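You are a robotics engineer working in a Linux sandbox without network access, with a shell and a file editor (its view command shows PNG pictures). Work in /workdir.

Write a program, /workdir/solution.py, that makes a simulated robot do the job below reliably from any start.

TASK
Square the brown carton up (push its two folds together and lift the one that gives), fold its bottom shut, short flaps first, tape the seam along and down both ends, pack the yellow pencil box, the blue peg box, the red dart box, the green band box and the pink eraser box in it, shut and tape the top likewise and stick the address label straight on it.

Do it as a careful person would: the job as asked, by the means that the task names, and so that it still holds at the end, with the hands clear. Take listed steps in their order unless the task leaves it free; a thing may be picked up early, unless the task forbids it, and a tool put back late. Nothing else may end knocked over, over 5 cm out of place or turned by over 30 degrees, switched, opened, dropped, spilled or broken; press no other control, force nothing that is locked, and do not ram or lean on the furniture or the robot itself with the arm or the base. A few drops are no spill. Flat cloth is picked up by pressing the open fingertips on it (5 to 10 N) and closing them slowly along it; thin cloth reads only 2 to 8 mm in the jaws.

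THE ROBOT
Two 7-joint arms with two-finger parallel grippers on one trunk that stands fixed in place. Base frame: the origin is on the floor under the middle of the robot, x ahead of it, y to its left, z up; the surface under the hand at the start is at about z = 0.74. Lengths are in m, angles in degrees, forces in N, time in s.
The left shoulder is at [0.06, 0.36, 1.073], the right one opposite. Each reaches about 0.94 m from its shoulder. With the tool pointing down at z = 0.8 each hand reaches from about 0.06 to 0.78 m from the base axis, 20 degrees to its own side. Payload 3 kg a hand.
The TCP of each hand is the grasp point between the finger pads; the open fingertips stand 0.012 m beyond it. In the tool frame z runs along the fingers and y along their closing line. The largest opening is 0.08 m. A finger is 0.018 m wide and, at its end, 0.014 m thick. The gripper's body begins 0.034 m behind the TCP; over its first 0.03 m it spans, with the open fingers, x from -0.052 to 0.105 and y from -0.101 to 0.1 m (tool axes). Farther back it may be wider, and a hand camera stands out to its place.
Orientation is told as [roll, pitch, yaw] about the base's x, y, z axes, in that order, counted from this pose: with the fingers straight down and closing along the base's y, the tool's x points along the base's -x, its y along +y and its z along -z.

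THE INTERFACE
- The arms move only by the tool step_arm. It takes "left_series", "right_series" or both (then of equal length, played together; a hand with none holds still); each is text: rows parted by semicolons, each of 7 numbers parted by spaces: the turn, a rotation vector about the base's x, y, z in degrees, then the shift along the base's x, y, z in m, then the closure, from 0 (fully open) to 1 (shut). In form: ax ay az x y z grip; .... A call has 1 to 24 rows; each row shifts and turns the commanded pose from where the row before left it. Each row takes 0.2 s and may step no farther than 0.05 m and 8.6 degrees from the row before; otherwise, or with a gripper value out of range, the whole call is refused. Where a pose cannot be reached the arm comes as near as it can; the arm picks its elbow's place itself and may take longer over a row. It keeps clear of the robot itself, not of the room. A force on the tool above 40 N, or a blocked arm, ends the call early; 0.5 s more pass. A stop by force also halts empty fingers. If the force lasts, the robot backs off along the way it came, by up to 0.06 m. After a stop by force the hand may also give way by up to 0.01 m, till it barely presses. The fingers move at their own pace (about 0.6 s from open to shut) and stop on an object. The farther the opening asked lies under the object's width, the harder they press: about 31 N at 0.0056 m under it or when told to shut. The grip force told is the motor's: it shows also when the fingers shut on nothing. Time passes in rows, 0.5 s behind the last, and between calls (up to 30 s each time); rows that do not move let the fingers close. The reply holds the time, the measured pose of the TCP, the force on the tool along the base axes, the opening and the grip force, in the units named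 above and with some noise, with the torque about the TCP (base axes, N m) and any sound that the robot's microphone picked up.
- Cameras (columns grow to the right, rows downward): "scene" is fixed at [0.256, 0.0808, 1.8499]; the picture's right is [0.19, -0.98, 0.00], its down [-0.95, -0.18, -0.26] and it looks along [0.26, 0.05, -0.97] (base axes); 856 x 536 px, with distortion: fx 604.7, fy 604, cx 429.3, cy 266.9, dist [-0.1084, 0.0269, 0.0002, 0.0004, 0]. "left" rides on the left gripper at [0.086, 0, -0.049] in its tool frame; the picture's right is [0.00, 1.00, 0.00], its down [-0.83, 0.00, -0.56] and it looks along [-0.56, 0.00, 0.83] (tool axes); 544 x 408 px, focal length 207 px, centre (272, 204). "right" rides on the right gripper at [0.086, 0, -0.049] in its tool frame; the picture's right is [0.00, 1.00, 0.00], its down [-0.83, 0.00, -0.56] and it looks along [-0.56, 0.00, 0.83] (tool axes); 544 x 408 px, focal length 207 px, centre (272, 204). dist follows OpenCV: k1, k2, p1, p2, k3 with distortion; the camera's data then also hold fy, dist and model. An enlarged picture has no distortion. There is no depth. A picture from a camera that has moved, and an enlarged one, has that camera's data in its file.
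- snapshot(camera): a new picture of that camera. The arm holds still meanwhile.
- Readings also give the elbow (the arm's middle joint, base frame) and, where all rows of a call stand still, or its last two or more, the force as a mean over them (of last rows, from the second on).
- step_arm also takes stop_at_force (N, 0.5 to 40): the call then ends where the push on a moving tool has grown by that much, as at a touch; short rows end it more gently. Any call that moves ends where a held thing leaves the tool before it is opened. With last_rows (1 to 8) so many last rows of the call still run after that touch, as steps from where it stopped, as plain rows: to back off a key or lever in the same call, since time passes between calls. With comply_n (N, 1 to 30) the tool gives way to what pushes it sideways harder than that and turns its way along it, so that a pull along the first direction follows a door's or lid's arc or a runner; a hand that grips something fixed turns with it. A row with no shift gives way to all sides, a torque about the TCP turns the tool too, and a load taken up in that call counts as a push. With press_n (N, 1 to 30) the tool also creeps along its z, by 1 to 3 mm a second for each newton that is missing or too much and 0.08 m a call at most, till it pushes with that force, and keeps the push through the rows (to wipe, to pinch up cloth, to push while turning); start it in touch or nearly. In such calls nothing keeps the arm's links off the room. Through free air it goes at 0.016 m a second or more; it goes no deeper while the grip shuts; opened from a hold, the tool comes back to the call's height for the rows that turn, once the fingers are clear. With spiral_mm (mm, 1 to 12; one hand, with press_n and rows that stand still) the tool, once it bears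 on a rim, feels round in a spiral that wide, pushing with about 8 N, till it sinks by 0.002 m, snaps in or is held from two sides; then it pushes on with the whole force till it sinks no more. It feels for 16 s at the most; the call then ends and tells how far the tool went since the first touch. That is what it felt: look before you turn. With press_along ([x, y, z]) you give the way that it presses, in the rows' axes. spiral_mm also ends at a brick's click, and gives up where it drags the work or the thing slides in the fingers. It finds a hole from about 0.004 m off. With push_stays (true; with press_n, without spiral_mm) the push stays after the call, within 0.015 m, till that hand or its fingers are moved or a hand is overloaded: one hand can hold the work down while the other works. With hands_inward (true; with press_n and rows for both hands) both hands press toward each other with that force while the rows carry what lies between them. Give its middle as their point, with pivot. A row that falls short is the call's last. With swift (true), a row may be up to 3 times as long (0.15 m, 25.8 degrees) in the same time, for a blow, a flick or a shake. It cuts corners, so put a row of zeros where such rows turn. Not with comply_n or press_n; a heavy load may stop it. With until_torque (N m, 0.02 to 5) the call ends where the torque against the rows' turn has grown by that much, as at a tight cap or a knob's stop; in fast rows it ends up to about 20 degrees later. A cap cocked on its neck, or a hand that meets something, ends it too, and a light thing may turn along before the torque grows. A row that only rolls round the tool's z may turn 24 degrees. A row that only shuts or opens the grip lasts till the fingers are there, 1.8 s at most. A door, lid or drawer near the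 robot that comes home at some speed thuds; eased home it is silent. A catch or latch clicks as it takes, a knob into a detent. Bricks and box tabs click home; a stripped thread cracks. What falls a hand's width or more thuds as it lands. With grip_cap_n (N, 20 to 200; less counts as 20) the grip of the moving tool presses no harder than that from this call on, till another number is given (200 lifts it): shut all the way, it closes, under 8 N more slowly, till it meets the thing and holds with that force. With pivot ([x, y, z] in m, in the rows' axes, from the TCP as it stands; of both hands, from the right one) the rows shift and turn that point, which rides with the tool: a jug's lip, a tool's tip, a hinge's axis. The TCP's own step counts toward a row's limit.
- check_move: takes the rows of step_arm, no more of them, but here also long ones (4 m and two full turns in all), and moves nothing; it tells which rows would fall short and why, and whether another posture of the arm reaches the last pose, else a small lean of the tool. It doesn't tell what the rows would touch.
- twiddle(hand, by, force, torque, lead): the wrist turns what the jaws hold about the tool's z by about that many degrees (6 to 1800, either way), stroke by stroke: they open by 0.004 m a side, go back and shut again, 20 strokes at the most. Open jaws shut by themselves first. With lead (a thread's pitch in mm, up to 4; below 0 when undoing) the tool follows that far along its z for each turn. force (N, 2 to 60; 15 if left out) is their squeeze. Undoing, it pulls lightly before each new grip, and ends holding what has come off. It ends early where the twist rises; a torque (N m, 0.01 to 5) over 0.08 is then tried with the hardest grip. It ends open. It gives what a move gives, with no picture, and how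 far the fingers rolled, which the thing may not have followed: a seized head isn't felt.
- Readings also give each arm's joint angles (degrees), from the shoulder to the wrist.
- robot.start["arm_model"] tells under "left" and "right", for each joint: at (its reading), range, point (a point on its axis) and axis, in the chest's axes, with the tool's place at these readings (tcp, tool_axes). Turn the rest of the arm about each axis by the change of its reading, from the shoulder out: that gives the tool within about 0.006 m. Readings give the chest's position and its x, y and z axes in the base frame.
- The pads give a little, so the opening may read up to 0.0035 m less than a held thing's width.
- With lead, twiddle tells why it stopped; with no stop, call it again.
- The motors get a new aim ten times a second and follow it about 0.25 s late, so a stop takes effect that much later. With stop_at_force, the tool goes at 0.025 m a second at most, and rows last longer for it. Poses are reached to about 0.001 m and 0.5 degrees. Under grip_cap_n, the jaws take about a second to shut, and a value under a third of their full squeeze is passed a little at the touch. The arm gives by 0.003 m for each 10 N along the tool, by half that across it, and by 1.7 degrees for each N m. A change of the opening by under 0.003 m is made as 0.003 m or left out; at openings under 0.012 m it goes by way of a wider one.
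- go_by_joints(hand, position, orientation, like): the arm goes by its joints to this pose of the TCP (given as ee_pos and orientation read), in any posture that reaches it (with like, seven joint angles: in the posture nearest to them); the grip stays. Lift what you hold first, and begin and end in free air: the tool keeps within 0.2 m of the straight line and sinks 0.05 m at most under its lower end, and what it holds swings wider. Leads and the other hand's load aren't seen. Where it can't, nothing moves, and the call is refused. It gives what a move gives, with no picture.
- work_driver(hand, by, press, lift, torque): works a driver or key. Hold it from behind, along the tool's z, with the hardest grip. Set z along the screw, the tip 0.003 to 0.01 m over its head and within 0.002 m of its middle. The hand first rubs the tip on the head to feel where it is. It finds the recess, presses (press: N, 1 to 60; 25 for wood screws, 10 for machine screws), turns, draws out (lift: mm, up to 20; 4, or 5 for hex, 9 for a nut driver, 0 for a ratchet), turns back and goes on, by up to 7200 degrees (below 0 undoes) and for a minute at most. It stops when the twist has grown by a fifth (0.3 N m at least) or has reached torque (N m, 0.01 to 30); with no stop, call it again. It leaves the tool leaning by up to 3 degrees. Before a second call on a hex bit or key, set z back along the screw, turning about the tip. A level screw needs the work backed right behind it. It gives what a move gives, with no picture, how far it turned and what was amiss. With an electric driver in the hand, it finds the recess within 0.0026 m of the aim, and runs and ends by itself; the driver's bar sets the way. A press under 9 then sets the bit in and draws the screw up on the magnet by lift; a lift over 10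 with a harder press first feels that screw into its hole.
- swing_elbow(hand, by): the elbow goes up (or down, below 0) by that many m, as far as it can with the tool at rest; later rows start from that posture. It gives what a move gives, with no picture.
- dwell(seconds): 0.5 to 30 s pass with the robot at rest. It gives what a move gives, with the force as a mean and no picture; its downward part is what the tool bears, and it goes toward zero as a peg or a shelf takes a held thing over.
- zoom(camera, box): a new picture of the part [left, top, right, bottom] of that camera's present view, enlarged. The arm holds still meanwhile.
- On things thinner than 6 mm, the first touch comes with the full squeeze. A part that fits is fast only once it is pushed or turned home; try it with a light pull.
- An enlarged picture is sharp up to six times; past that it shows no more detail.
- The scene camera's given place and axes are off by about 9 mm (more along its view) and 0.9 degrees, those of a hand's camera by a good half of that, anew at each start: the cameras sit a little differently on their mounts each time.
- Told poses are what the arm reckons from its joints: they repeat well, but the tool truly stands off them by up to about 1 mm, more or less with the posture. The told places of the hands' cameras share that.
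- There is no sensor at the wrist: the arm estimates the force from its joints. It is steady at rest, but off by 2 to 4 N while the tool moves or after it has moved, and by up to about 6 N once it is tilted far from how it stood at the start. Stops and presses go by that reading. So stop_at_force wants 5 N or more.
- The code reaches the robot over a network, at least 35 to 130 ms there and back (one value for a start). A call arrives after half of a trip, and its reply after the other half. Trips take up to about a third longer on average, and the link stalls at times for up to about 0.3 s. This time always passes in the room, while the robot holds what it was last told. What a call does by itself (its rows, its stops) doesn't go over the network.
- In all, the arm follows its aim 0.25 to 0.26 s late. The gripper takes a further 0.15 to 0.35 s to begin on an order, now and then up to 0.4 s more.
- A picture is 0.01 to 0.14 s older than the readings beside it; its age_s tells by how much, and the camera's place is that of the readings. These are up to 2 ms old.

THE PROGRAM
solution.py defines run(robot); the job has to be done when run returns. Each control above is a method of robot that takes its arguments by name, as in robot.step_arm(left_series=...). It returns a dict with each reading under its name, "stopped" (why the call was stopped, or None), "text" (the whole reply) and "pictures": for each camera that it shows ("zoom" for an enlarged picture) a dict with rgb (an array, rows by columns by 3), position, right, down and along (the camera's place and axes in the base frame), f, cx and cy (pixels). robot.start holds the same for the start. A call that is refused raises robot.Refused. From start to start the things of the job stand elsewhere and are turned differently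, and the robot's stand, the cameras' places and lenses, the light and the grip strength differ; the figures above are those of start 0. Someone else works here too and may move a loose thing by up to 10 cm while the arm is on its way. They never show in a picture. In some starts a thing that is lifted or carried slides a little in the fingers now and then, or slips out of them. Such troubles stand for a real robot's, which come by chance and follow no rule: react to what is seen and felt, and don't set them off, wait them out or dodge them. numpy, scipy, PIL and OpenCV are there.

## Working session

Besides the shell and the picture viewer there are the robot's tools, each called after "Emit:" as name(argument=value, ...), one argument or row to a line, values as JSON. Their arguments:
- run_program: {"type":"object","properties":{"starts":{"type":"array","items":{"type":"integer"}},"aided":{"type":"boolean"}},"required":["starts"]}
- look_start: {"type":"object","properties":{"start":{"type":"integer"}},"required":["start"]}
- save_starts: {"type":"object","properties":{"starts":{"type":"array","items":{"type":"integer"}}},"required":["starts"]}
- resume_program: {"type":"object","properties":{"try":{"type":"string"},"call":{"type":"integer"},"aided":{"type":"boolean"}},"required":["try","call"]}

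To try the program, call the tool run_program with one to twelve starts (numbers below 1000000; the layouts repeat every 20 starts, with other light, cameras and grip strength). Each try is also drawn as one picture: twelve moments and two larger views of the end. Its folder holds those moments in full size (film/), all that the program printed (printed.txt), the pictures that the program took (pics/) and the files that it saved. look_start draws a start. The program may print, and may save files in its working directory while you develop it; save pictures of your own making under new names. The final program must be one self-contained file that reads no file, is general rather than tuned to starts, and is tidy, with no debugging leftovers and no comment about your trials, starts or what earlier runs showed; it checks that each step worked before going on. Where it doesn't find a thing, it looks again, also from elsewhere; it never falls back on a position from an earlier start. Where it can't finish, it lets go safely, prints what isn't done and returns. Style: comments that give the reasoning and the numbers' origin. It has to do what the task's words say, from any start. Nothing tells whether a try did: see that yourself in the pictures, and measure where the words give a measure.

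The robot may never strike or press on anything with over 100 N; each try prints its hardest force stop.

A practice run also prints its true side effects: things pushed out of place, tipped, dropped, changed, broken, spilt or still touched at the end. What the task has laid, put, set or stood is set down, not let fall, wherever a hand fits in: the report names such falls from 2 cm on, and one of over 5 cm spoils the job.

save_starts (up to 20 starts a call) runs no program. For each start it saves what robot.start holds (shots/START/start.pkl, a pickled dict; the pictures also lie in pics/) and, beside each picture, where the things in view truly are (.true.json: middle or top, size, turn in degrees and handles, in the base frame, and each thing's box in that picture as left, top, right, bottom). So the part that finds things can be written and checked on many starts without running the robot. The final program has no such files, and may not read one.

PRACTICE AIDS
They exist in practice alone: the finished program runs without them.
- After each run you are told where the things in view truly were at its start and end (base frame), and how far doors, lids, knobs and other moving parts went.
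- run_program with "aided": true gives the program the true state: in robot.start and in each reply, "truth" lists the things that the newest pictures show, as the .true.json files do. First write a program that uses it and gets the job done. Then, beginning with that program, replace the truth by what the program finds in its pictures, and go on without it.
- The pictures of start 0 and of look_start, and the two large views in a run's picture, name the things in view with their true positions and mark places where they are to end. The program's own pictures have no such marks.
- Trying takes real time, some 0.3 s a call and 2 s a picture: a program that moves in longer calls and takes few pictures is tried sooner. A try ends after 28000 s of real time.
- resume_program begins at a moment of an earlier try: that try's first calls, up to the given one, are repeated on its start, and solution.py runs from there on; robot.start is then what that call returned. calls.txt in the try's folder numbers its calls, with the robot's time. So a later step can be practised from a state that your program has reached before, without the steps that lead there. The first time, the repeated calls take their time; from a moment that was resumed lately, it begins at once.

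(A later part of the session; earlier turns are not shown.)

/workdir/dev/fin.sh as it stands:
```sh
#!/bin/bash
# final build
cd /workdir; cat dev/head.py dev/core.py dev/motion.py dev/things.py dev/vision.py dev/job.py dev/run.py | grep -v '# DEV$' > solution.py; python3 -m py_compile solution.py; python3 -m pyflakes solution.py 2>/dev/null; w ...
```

```bash
cd /workdir && cat dev/job.py | tail -n +520; cat dev/run.py; cat dev/head.py
```

```text
            raise Failed("the fingers have missed the tape gun's handle")
        self.gun_home, self.strength = self.gun_home or lying, arm.squeeze
        arm.carry("tape gun", [(*(GUN_IN_HAND[0] + GUN_IN_HAND[1] @ vec(-a, b, 0)), r) for a, b, r in GUN_BALLS])
        self.line(arm, self.tipped(*lying)[1:], step=0.015, turn=4)

    def sight_gun(self):
        """See how the gun has moved in the fingers since they shut on it; tell whether it can be used so."""
        handle = self.eyes.handle(self.eyes.look(self.right))
        if handle is None:
            return False
        moved = np.nan_to_num(handle - self.handle_at_grasp)
        print("   in hand", f3(moved * (1e3, 1e3, 1)))  # DEV
        along, across, turn = moved * (np.abs(moved) > (0.005, 0.002, 1.3))  # less is the picture's own error
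        roller, axes = GUN_IN_HAND
        self.gun_in_hand = (axes @ vec(along, 0, across) + rot(Y, turn) @ roller, rot(Y, turn) @ axes)
        return math.hypot(along, across) < 0.015 and abs(turn) < 8

    def put_back(self, arm):
        """Lay the gun or a box back where it lay."""
        is_gun = arm.thing == "tape gun"
        way = self.tipped(*self.gun_home)[::-1] if is_gun else [raised(self.box_home, 0.12), self.box_home]
        self.reach(arm, way + [raised(way[-1], 0.09)])
        self.line(arm, way[1:], step=0.015, turn=4)
        self.show("laid", arm)  # DEV
        self.seen[arm.thing], self.gun_home = arm.pose[0], None
        arm.carry()
        self.jaws(arm, arm.width + 0.034)
        if is_gun and np.linalg.norm(self.gun_drawn) > 0.017:
            self.draw_gun(arm.pose, -self.gun_drawn)
        self.shift(arm, Z * 0.09)

    def tape(self):
        """Roll one strip up the far end, along the seam and down the near end, and cut it there."""
        left, right = self.left, self.right
        if self.gun_home:  # it has slipped: if it leans on something now, it is first laid back in its place
            self.park(left)
            if self.find_gun()[2][2] < 1:
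                self.take_gun()
                self.put_back(right)
        self.hold_shut()
        unheld = self.carton  # its flaps stand ajar, unless a faulty strip keeps them down already
        self.keep(unheld.folded([0, 1, 2, 3], 90), unheld)
        carton = self.see_carton(right, unit(unheld.n - 0.6 * unheld.s), 45)
        self.keep(carton, carton.but(flaps=unheld.flaps))
        if carton.flaps[0].min() < 80 or self.eyes.gapes(self.carton_view, carton):
            raise Failed("a flap has slipped past the finger that holds it down")
        top, s, n = carton.top, carton.s, carton.n
        longer = 0.0  # by so much the gun is felt to stand farther out of the fingers than it is seen to

        def gun(slope, along, up):
            """The roller's axis along and up from the top's middle; slope 90 is upright, 0 level, handle to the robot."""
            tail = s * cos(slope) + Z * sin(slope)
            return self.holding(top + s * along + Z * up - n * 0.001 + tail * longer, tool_axes(-n, tail))

        def roll(*states, step=0.008):
            """Tell whether tape was heard to come off the roll, as it does about every 0.03 m."""
            self.sounds.clear()
            self.line(right, [gun(*state) for state in states], step=step, turn=5)
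            self.wait()
            heard = list(self.sounds); self.show(f3(np.array(states[-1]) * (1, 1e3, 1e3)) + f' M {right.moment @ n:.2f}', right); self.sounds = heard  # DEV
            return "rip" in self.sounds

        # The legs end just above half the wall's height, where those of the two strips would meet.
        leg = -0.039
        self.take_gun()
        self.reach(right, [gun(86, -0.126, 0.1), gun(86, -0.126, leg), gun(100, -0.1035, 0.013), gun(100, 0, 0.013)])
        if not self.sight_gun():
            raise Failed("the tape gun has shifted in the fingers")
        for wanted in (5.5, 7):
            roll((86, -0.126, leg), step=0.03)
            free_force, free_moment = right.force, right.moment
            # The tape takes hold from about 4 N on. Over the gun's length the moment tells that more
            # surely than the force does; gun, wrist and carton give by 0.002 m for each newton.
            for along in np.arange(-0.108, -0.095, 0.003):
                if roll((86, along, leg), step=0.004) or (right.moment - free_moment) @ n > -GUN_GRIP[0] * wanted:
                    break
            # That moment pries weak jaws apart, and they bear 4 N only while they are pried on.
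            deeper = min(along + np.interp(self.strength, (23, 29), (0.011, 0.002)), -0.09)
            if roll((86, along + 0.002, leg), (86, deeper, -0.004), step=0.006):
                break
            roll((86, -0.126, -0.004))
        else:
            raise Failed("the tape does not take hold on the far end")
        # Round each edge without bearing on it, or the roller would hang there.
        roll((88, -0.113, 0.004), (96, -0.11, 0.015), (100, -0.1035, 0.018), (100, -0.088, 0.018), (100, -0.088, 0.013))
        for _ in range(4):  # upright, the gun gives by only 0.0003 m for each newton
            push = ((right.force - free_force) @ Z + (right.measured[0] - right.pose[0]) @ Z / 0.0003) / 2
            if 5 < push < 11:
                break
            longer += np.clip(0.0003 * (push - 8), -0.002, 0.003)
            roll((100, -0.088, 0.013))
        if not roll((100, 0, 0.013)):
            raise Failed("the gun lays no tape on the seam")
        # Half a strip keeps the flaps down, so the left hand can change to the taped half.
        R = tool_axes(0.31 * s + 0.42 * n - 0.85 * Z, -s - n)
        hold = (top - s * 0.07 - n * 0.025 - Z * 0.005 - lowest_tip(R), R)
        ahead = right.follow(right.joints, [right.pose, gun(55, 0.06, 0.012), gun(22, 0.112, leg), gun(50, 0.116, leg)])
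        self.line(left, [raised(left.pose, Z * 0.03 + s * 0.02), (*raised(left.pose, Z * 0.06 + s * 0.02 - n * 0.08), SHUT)])
        self.reach(left, [raised(hold, Z * 0.06 - n * 0.13), raised(hold, 0.035), hold], ahead[6::3])
        roll((72, 0.03, 0.013), (55, 0.06, 0.012))
        self.line(left, raised(hold, 0.035))
        self.line(left, hold, step=0.01)
        self.sight_gun()
        roll((40, 0.08, 0.012), (25, 0.1, 0.013))
        roll((22, 0.113, 0.011), (22, 0.121, 0.003), (22, 0.121, -0.012))
        roll((22, 0.112, -0.014), step=0.004)
        end = leg + 0.003  # the gun sags a little when it is held level
        roll((22, 0.112, end))
        # Tipped forward by 46 degrees or more, the gun meets the wall with its blade first.
        roll((22, 0.118, end), (48, 0.117, end))
        for slope, along in ((48, 0.115), (50, 0.114), (52, 0.113), (54, 0.112), (56, 0.111)):
            if "snap" in self.sounds:
                break
            roll((slope, along, end))
        roll((50, 0.14, end), (60, 0.14, 0.07), step=0.02)
        self.line(left, [raised(hold, 0.04), raised(hold, Z * 0.07 - n * 0.14)])
        self.line(right, raised(gun(80, 0.1, 0.1), n * 0.1))
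        self.put_back(right)
        self.check_tape()

    def check_tape(self):
        """The flaps must stay down, and the strip must show all along the seam and on both ends."""
        arm = self.left
        carton = self.see_carton(arm)
        top, s, n = carton.top, carton.s, carton.n
        seam = top + np.outer(np.linspace(-0.092, 0.092, 12), s)
        covered = self.eyes.taped(self.carton_view, seam, n)
        for end, name, turns in ((s, "near", (-45, -60, -27)), (-s, "far", (50, 60, 40))):
            leg = top + end * (LONG / 2 + CARD) - np.outer((0.012, 0.02, 0.028), Z)
            for turn in turns:
                with suppress(NoWay):
                    view = self.view(arm, top + end * 0.09, rot(Z, turn) @ end, 45, 0.2, 0.3)
                    covered |= self.eyes.taped(view, seam, n)  # where it glares from one side, it shows from another
                    if self.eyes.taped(view, leg, n).all():
                        break
            else:
                raise Failed(f"no tape shows on the {name} end")
        if carton.flaps[0].min() < 80 or not covered.all():
            raise Failed("the tape does not cover the whole seam")

    # -------- turning over and packing

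    def lay_down(self):
        """Both hands tip the carton onto its far wall, which brings its open end toward the robot."""
        carton = self.carton
        if carton.stance == LYING:
            return
        s, n = carton.s, carton.n
        goal = Carton(self.work_x + 0.04, WORK_Y - 0.01, 0, 0, LYING, carton.flaps[::-1])
        moves = tumble((carton.centre, carton.axes, carton.corners()),
                       (goal.centre, goal.axes * vec(-1, 1, -1)), 0.02, 13)

        def grasp(arm, push):
            # Fingertips hold on a wall only when they point at it nearly level.
            R = rot(n, 32) @ tool_axes(-arm.sign * n * cos(8) - Z * sin(8), Z)
            # So high up and so near the end that rises, the hand's body passes over the gun and the boxes.
            side = carton.centre + s * 0.055 + Z * 0.018 + arm.sign * n * (SHORT / 2 + CARD - push)
            return side - R @ TIP_EDGE, R, 0.3

        for arm in self.arms:
            self.reach(arm, [raised(grasp(arm, -0.04), 0.1)] + [move(grasp(arm, 0)) for move in moves[::4]]
                       + [raised(moves[-1](grasp(arm, -0.04)), 0.1)])
        self.keep(goal, carton)
        self.rows({arm: grasp(arm, -0.025) for arm in self.arms})
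        self.rows({arm: grasp(arm, 0.007) for arm in self.arms}, step=0.008)
        self.show("press")  # DEV
        self.rows({arm: [move(grasp(arm, 0.007)) for move in moves[1:]] for arm in self.arms}, step=0.02)
        self.show("turned")  # DEV
        self.rows({arm: moves[-1](grasp(arm, -0.025)) for arm in self.arms}, step=0.01)
        self.rows({arm: raised(moves[-1](grasp(arm, -0.04)), 0.1) for arm in self.arms})
        self.park(self.right)
        if self.see_carton(self.left).stance != LYING:
            raise Failed("the carton has not tipped over")
        # Farther out, the hand that folds the top's far flap would come near the leaflet.
        self.work_x = float(np.clip(self.leaflet - 0.22, 0.44, self.work_x))

    def in_the_way(self, pose, opening):
        """Another box on which a finger would land, or None. Over its lowest 0.02 m a finger is up to 0.016 m thick."""
        across = opening / 2 + vec(0, 0.008, 0.016)
        fingers = pose[0] + grid((-0.009, 0, 0.009), np.r_[across, -across], (TIP[2],)) @ pose[1].T
        for middle, along, size in self.stock.values():
            if (np.abs((fingers - middle) @ np.c_[along, np.cross(Z, along), Z]) < np.array(size) / 2 + 0.003).all(1).any():
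                return middle, along, size

    def reach_box(self, middle, along, size):
        """Go over a box for the plainest grasp that keeps off wall and carton: (pose, opening, width, twist, shift).

        Beside them the hand must be twisted against the box, or take it near its end; at full
        stretch it must lean.
        """
        options = []
        for quarter in range(4):
            way, width = rot(Z, 90 * quarter) @ along, size[1 - quarter % 2]
            for twist, shift, lean in grid((0, 12, -12, 24, -24, 36, -36), (0, 0.02, -0.02), (0, 20)):
                if span(width, twist) < 0.068 and abs(shift) < size[0] / 3.5:
                    camera, opening = rot(Z, twist) @ way, min(span(width, twist) + 0.018, 0.08)
                    R = leaning(-camera if camera[0] > 0 else camera, lean, camera)
                    # The fingertips stay over the tray's rim, or they would drag the tray as they shut.
                    z = max(middle[2] + size[2] / 2 - 0.006, TRAY_RIM + 0.0015 - lowest_tip(R)[2])
                    pose = (vec(*middle[:2], z) + way * shift, R)
                    cost = abs(twist) / 30 + abs(shift) * 15 + lean / 40 + 0.3 * (quarter % 2) + 0.1 * camera @ (X - Y)
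                    options.append((cost + bool(self.in_the_way(pose, opening)), pose, opening, width, twist, shift))
        for _, pose, *rest in sorted(options, key=lambda option: option[0]):
            hand, radii = pose[0] + LINK_BALLS[-1][:, :3] @ pose[1].T, LINK_BALLS[-1][:, 3]
            off_carton = np.linalg.norm(np.clip(hand, *self.blocks["carton"]) - hand, axis=1)
            way = [raised(pose, 0.08), pose, raised(pose, 0.2)]
            if (np.minimum(self.wall - hand[:, 1], off_carton) - radii).min() > 0.006 and \
                    self.choose(self.left, way)[1].max(initial=0) > 0.2:
                with suppress(NoWay):
                    self.reach(self.left, way)
                    return pose, *rest
        if middle[1] - self.carton.y < 0.2:  # a box that has slipped may lie close by the carton
            self.see_carton(self.left)
            self.stand_up(WORK_Y - 0.11)
        raise Failed("the box lies where the hand cannot take it")

    def draw_apart(self, box, other):
        """Make room for a finger: press the shut fingertips on a box and slide it away from the other."""
        arm, (middle, _, size) = self.left, box
        R = arm.pose[1]
        top = (middle + Z * size[2] / 2 - lowest_tip(R) * Z, R, SHUT)
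        self.line(arm, [raised(top, 0.03)] * 3 + [raised(top, 0.003)], step=0.01)
        # The arm gives by 0.0003 m a newton, and 5 N hold the box better than the tray does.
        for _ in range(6):
            self.shift(arm, -Z * 0.0015)
            if arm.measured[0][2] - arm.pose[0][2] > 0.0015:
                break
        self.show("pressed", arm)  # DEV
        self.shift(arm, R @ Y * np.sign((middle - other[0]) @ R @ Y) * 0.026, step=0.006)
        self.show("drawn", arm)  # DEV
        self.shift(arm, Z * 0.06)

    def take_box(self, name):
        """Grip and lift a box; tell its width, and how the hand was twisted and shifted against it."""
        arm, self.stock = self.left, {}

        def look():
            view = self.eyes.look(arm)
            self.stock.update({other: box for other in list(BOXES)[list(BOXES).index(name) + 1:]
                               if (box := self.eyes.box(view, other))})
            return view

        self.line(arm, (*arm.pose, OPEN))
        box = self.search(arm, name, lambda view: self.eyes.box(view, name), 0.25, 0.22, 70)
        look()
        for attempt in range(7):  # a last look from just above it tells whether it has been moved meanwhile
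            pose, opening, width, twist, shift = self.reach_box(*box)
            print("  ", twist, shift, f3(pose[1][:, 2], 2), f"{opening:.3f}")  # DEV
            self.line(arm, (*raised(pose, 0.04), closure(opening)))
            planned, box = box, self.eyes.box(look(), name)
            if box is None:
                raise Failed(f"the {name} has been moved")
            pose = raised(pose, (box[0] - planned[0]) * vec(1, 1, 0))
            if np.linalg.norm(box[0] - planned[0]) > 0.008 or abs(wrap(bearing(box[1]) - bearing(planned[1]), 180)) > 10:
                self.shift(arm, Z * 0.05)
            elif other := self.in_the_way(pose, opening):
                self.draw_apart(*((box, other) if attempt < 3 else (other, box)))  # the tray's rim may stop the first
            else:
                break
        else:
            raise Failed(f"the fingers find no room at the {name}")
        self.line(arm, pose, step=0.008)
        self.jaws(arm, 0)
        self.show(name, arm)  # DEV
        if arm.width < width - 0.006:
            raise Failed(f"the fingers have missed the {name}")
        arm.carry(name, [(x - shift, 0, 0.01, 0.028) for x in (-0.03, 0, 0.03)])
        self.box_home = pose
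        self.shift(arm, Z * 0.2, step=0.03)
        return width, twist, shift

    def pack(self, name):
        if not self.eyes.inside(self.carton_view, self.carton, name):
            self.put_in(name)
        self.stand_up()

    def put_in(self, name):
        """The hand is wider than the carton, so each box is let go as deep in it as the fingers go."""
        arm, carton = self.left, self.carton
        width, twist, shift = self.take_box(name)

        def drop():
            # A twisted box mostly turns straight in the jaws; their opening (the pads give by 0.0016 m) tells how far.
            twists = np.linspace(0, twist, 7)
            camera = rot(Z, np.interp(arm.width + 0.0016, span(width, twists), twists)) @ -carton.n
            # The hand stands upright, with its body 0.004 m over the flaps, however it leant to take the box.
            return carton.centre + carton.s * BOXES[name][2] - carton.n * shift + Z * (RIM - 0.03), tool_axes(-Z, camera)

        self.reach(arm, [raised(drop(), 0.09), drop()])
        self.eyes.look(arm)  # DEV
        self.line(arm, [raised(drop(), 0.07), drop()], step=0.015)
        arm.carry()
        self.jaws(arm, arm.width + 0.008)
        self.show("let go", arm)  # DEV
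        self.shift(arm, Z * 0.08)
        self.seen[name], carton = carton.centre, self.see_carton(arm)
        if not self.eyes.inside(self.carton_view, carton, name):
            raise Failed(f"the {name} is not in the carton")

    # -------- the label

    def take_label(self):
        """Pinch the label's free end, and peel it up off its feeder."""
        arm = self.right
        self.line(arm, (*arm.pose, closure(0.04)))
        middle, ahead = self.search(arm, "address label", self.eyes.label, 0.25, 0.22)
        # The fingers slant down by 40 degrees or more, else the hand would meet the table. Close to the
        # shoulder they must slant more, and come from the side.
        for pitch, side in ((40, 15), (46, 25), (52, 35)):
            R = tool_axes(ahead * cos(pitch) - Z * sin(pitch), np.cross(Z, ahead)) @ rot(Y, side)
            # Only 0.023 m of the label stand out, so the upper fingertip's low corner just bears on the feeder.
            pinch = (middle - ahead * (LABEL_LENGTH / 2 - 0.014) + Z * (0.001 + 0.009 * abs(R[2, 0])) - R @ TIP, R)
            peeled = raised(pinch, Z * 0.14 + ahead * 0.028)
            way = [raised(pinch, -R @ Z * 0.04), pinch, peeled]
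            if self.choose(arm, way)[1].max(initial=0) > 0.45:
                break
        print("  ", pitch, side)  # DEV
        self.reach(arm, way)
        self.line(arm, pinch, step=0.012)
        self.jaws(arm, 0)
        self.show("label", arm)  # DEV
        self.line(arm, peeled, step=0.01)
        self.eyes.look(arm)  # DEV
        arm.carry("address label", [(0, 0, z, 0.04) for z in (0.04, 0.08)])
        self.label_axes = rot(Z, -bearing(ahead)) @ R

    def label(self):
        """Lay the label along the seam from its far end on; the left hand pins that end, then dabs it down."""
        left, right, carton = self.left, self.right, self.carton
        self.park(left)
        if not right.thing:
            self.take_label()
        s, n, R = carton.s, carton.n, rot(Z, carton.yaw) @ self.label_axes
        place = carton.top + n * 0.026  # on the right flap, where the leaflet shows it
        far = place - s * LABEL_LENGTH / 2
        arc = [(far + 0.098 * (s * cos(a) + Z * sin(a)) - R @ TIP, R) for a in (50, 42, 34, 26, 18, 12, 8.5)]
        away = [raised(arc[-1], Z * 0.005 + s * 0.024), raised(arc[-1], Z * 0.03 + s * 0.04 + n * 0.04),
                raised(arc[-1], Z * 0.12 + n * 0.16)]
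        self.reach(right, [raised(arc[0], 0.05)] + arc + away)
        right.carry()
        self.line(right, arc, step=0.012)
        Q = leaning(-s, 28, -s - n)

        def dab(along, across, up):
            return place + s * along + n * across + Z * up - lowest_tip(Q), Q, SHUT

        self.jaws(left, 0)
        self.reach(left, [dab(-0.048, -0.02, 0.06), dab(-0.048, -0.02, 0)])
        self.line(left, dab(-0.048, -0.02, 0.01))
        self.line(left, dab(-0.048, -0.02, -0.003), step=0.005)
        self.show("pinned")  # DEV
        self.line(right, (*raised(right.pose, 0.005), closure(0.012)))
        self.wait()
        self.line(right, away[0], step=0.003)
        self.line(right, away[1:])
        self.line(left, dab(-0.048, -0.02, 0.012), step=0.01)
        for along in (-0.015, 0.015, 0.044):
            self.line(left, [dab(along, 0, 0.016), dab(along, 0, -0.003), dab(along, 0, -0.003), dab(along, 0, 0.014)], step=0.008)
        self.shift(left, Z * 0.08)
        carton = self.see_carton(left)
        slant = self.eyes.label_slant(self.carton_view, carton)
        print("   label slant", slant)  # DEV
        if slant is None or abs(slant) > 8:
            raise Failed("the label does not lie straight on the carton")

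    # -------- the whole

    def let_go(self):
        """Draw the hands back from whatever they touch, and lay down the gun or a box.

        The left one comes last: if tape still joins the gun to the carton, it holds the carton meanwhile.
        """
        for arm in (self.right, self.left):
            with suppress(Failed):
                if not arm.thing:
                    self.jaws(arm, arm.width + 0.016)
                if arm.thing or arm.pose[0][2] < 1:
                    self.shift(arm, Z * 0.1 - arm.pose[1] @ Z * 0.03, step=0.02)
                if arm.thing not in (None, "address label"):
                    self.put_back(arm)
        for arm in self.arms:
            with suppress(Failed):
                self.park(arm)

    def carry_out(self, name, step, tries=7):
        """After a mishap the hands draw back, the carton is looked at anew, and the step begins again."""
        for attempt in range(tries):
            try:
                if attempt and self.carton:
                    self.see_carton(self.left)
                step()
                return True
            except (Failed, self.robot.Refused) as failure:
                print(f"Could not {name}: {failure}")
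                self.show(); self.q(); self.look(A(.48, 0, .85), .9)  # DEV
                self.let_go()
        return False

    def steps(self):
        return [("look round", self.survey),
                ("square the carton", self.square),
                ("stand it bottom up", self.stand_up),
                ("fold the bottom shut", self.fold_shut),
                ("tape the bottom", self.tape),
                ("lay the carton down", self.lay_down),
                ("stand it top up", self.stand_up),
                *[("pack the " + name, lambda name=name: self.pack(name)) for name in BOXES],
                ("fold the top shut", self.fold_shut),
                ("tape the top", self.tape),
                ("stick the label on", self.label),
                ("take the hands clear", lambda: [self.park(arm) for arm in self.arms])]


def run(robot):
    job = Job(robot)
    steps = job.steps()
    for i, (name, step) in enumerate(steps):
        if not job.carry_out(name, step):
            print("Not done:", "; ".join(name for name, _ in steps[i:]))
            return
    print("Done: the carton is packed, taped and labelled.")
"""Square, fold, tape, pack and label a carton with two arms, guided by the cameras on the hands.

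The file runs from the bottom of things to the top: geometry, a model of the arms, moves that keep
clear of the room, the things' sizes, finding them in pictures, and the steps of the job.
"""
```

```bash
cd /workdir && bash dev/fin.sh && cp solution.py dev/final17.py && grep -nE "DEV|pickle|open\(|truth|self\.show|print\(|start [0-9]|trial|try [0-9]" solution.py; diff <(cat dev/final16a.py) solution.py; cat dev/dryall.sh
```

```text
1896 solution.py
1870:                print(f"Could not {name}: {failure}")
1894:            print("Not done:", "; ".join(name for name, _ in steps[i:]))
1896:    print("Done: the carton is packed, taped and labelled.")
1075c1075
<         self.carton_view = self.work_x = self.lane = self.leeway = self.feeder = None
---
>         self.carton_view = self.work_x = self.lane = self.leeway = self.feeder = self.flap_in_work = None
1332,1333c1332,1334
<         n = carton.n
<         hold = (carton.centre - n * 0.033 + Z * (SHORT_CREASE + 0.0135), leaning(-n, 5, -n), closure(0.07))
---
>         n, m = carton.n, carton.m
>         # At 55 degrees their edges are 0.09 m apart: only wide open do the fingertips come down well on both.
>         hold = (carton.centre - m * 0.033 + Z * (SHORT_CREASE + 0.0135), leaning(-m, 5, -m), OPEN)
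1369a1371,1385
>     def spread_long_flaps(self):
>         """Lead both long flaps outward by their edges; they keep about a third of the bend. One hand would tip the carton."""
>         carton = self.carton
> 
>         def at(arm, a):
>             R = leaning(arm.sign * carton.n, 10, arm.sign * carton.n)
>             return flap_edge(carton, 2 if arm is self.right else 3, 0, a) - R @ TIP, R, SHUT
> 
>         for arm in self.arms:
>             self.reach(arm, [raised(at(arm, 0), 0.05), at(arm, 0), at(arm, -20)])
>         self.rows({arm: raised(at(arm, 0), 0.012) for arm in self.arms})
>         self.rows({arm: [at(arm, a) for a in (0, -10, -20, -10)] + [raised(at(arm, -10), 0.05)] for arm in self.arms}, step=0.008)
>         self.park(self.right)
>         self.see_carton(self.left)
> 
1371a1388,1392
>         if self.flap_in_work is not None and self.carton.flaps[0, 2] < 8:
>             self.stand_up()  # a flap that jams shoves the carton along, maybe toward the table's edge
>             # The top's long flaps have borne the carton. One that is bent in by 3 degrees bars the short ones.
>             if self.flap_in_work < 2 and self.carton.flaps[1].min() > 80:
>                 self.spread_long_flaps()
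1374a1396
>                 self.flap_in_work = side
1377a1400
>         self.flap_in_work = None
cd /workdir; (python3 dev/dryjob.py 0 1 2 3 4 5 6 7 8 9 > /tmp/a.txt 2>&1 & python3 dev/dryjob.py 10 11 12 13 14 15 16 17 18 19 > /tmp/b.txt 2>&1; wait); cat /tmp/a.txt /tmp/b.txt | awk '/^##/{s=$2} /LAYOUT/{printf "%s:%s/%s ",$2,$4,$6} /ABORT|Error/{print "\n"s": "$0} /!plan.*\(.*-[0-9]\.[0-9][0-9][,)].*->/{print "\n"s": "substr($0,1,110)} /!audit/&&s!=12{print "\n"s": "substr($0,1,120)}' | cut -c1-250 | grep . | head -20
```

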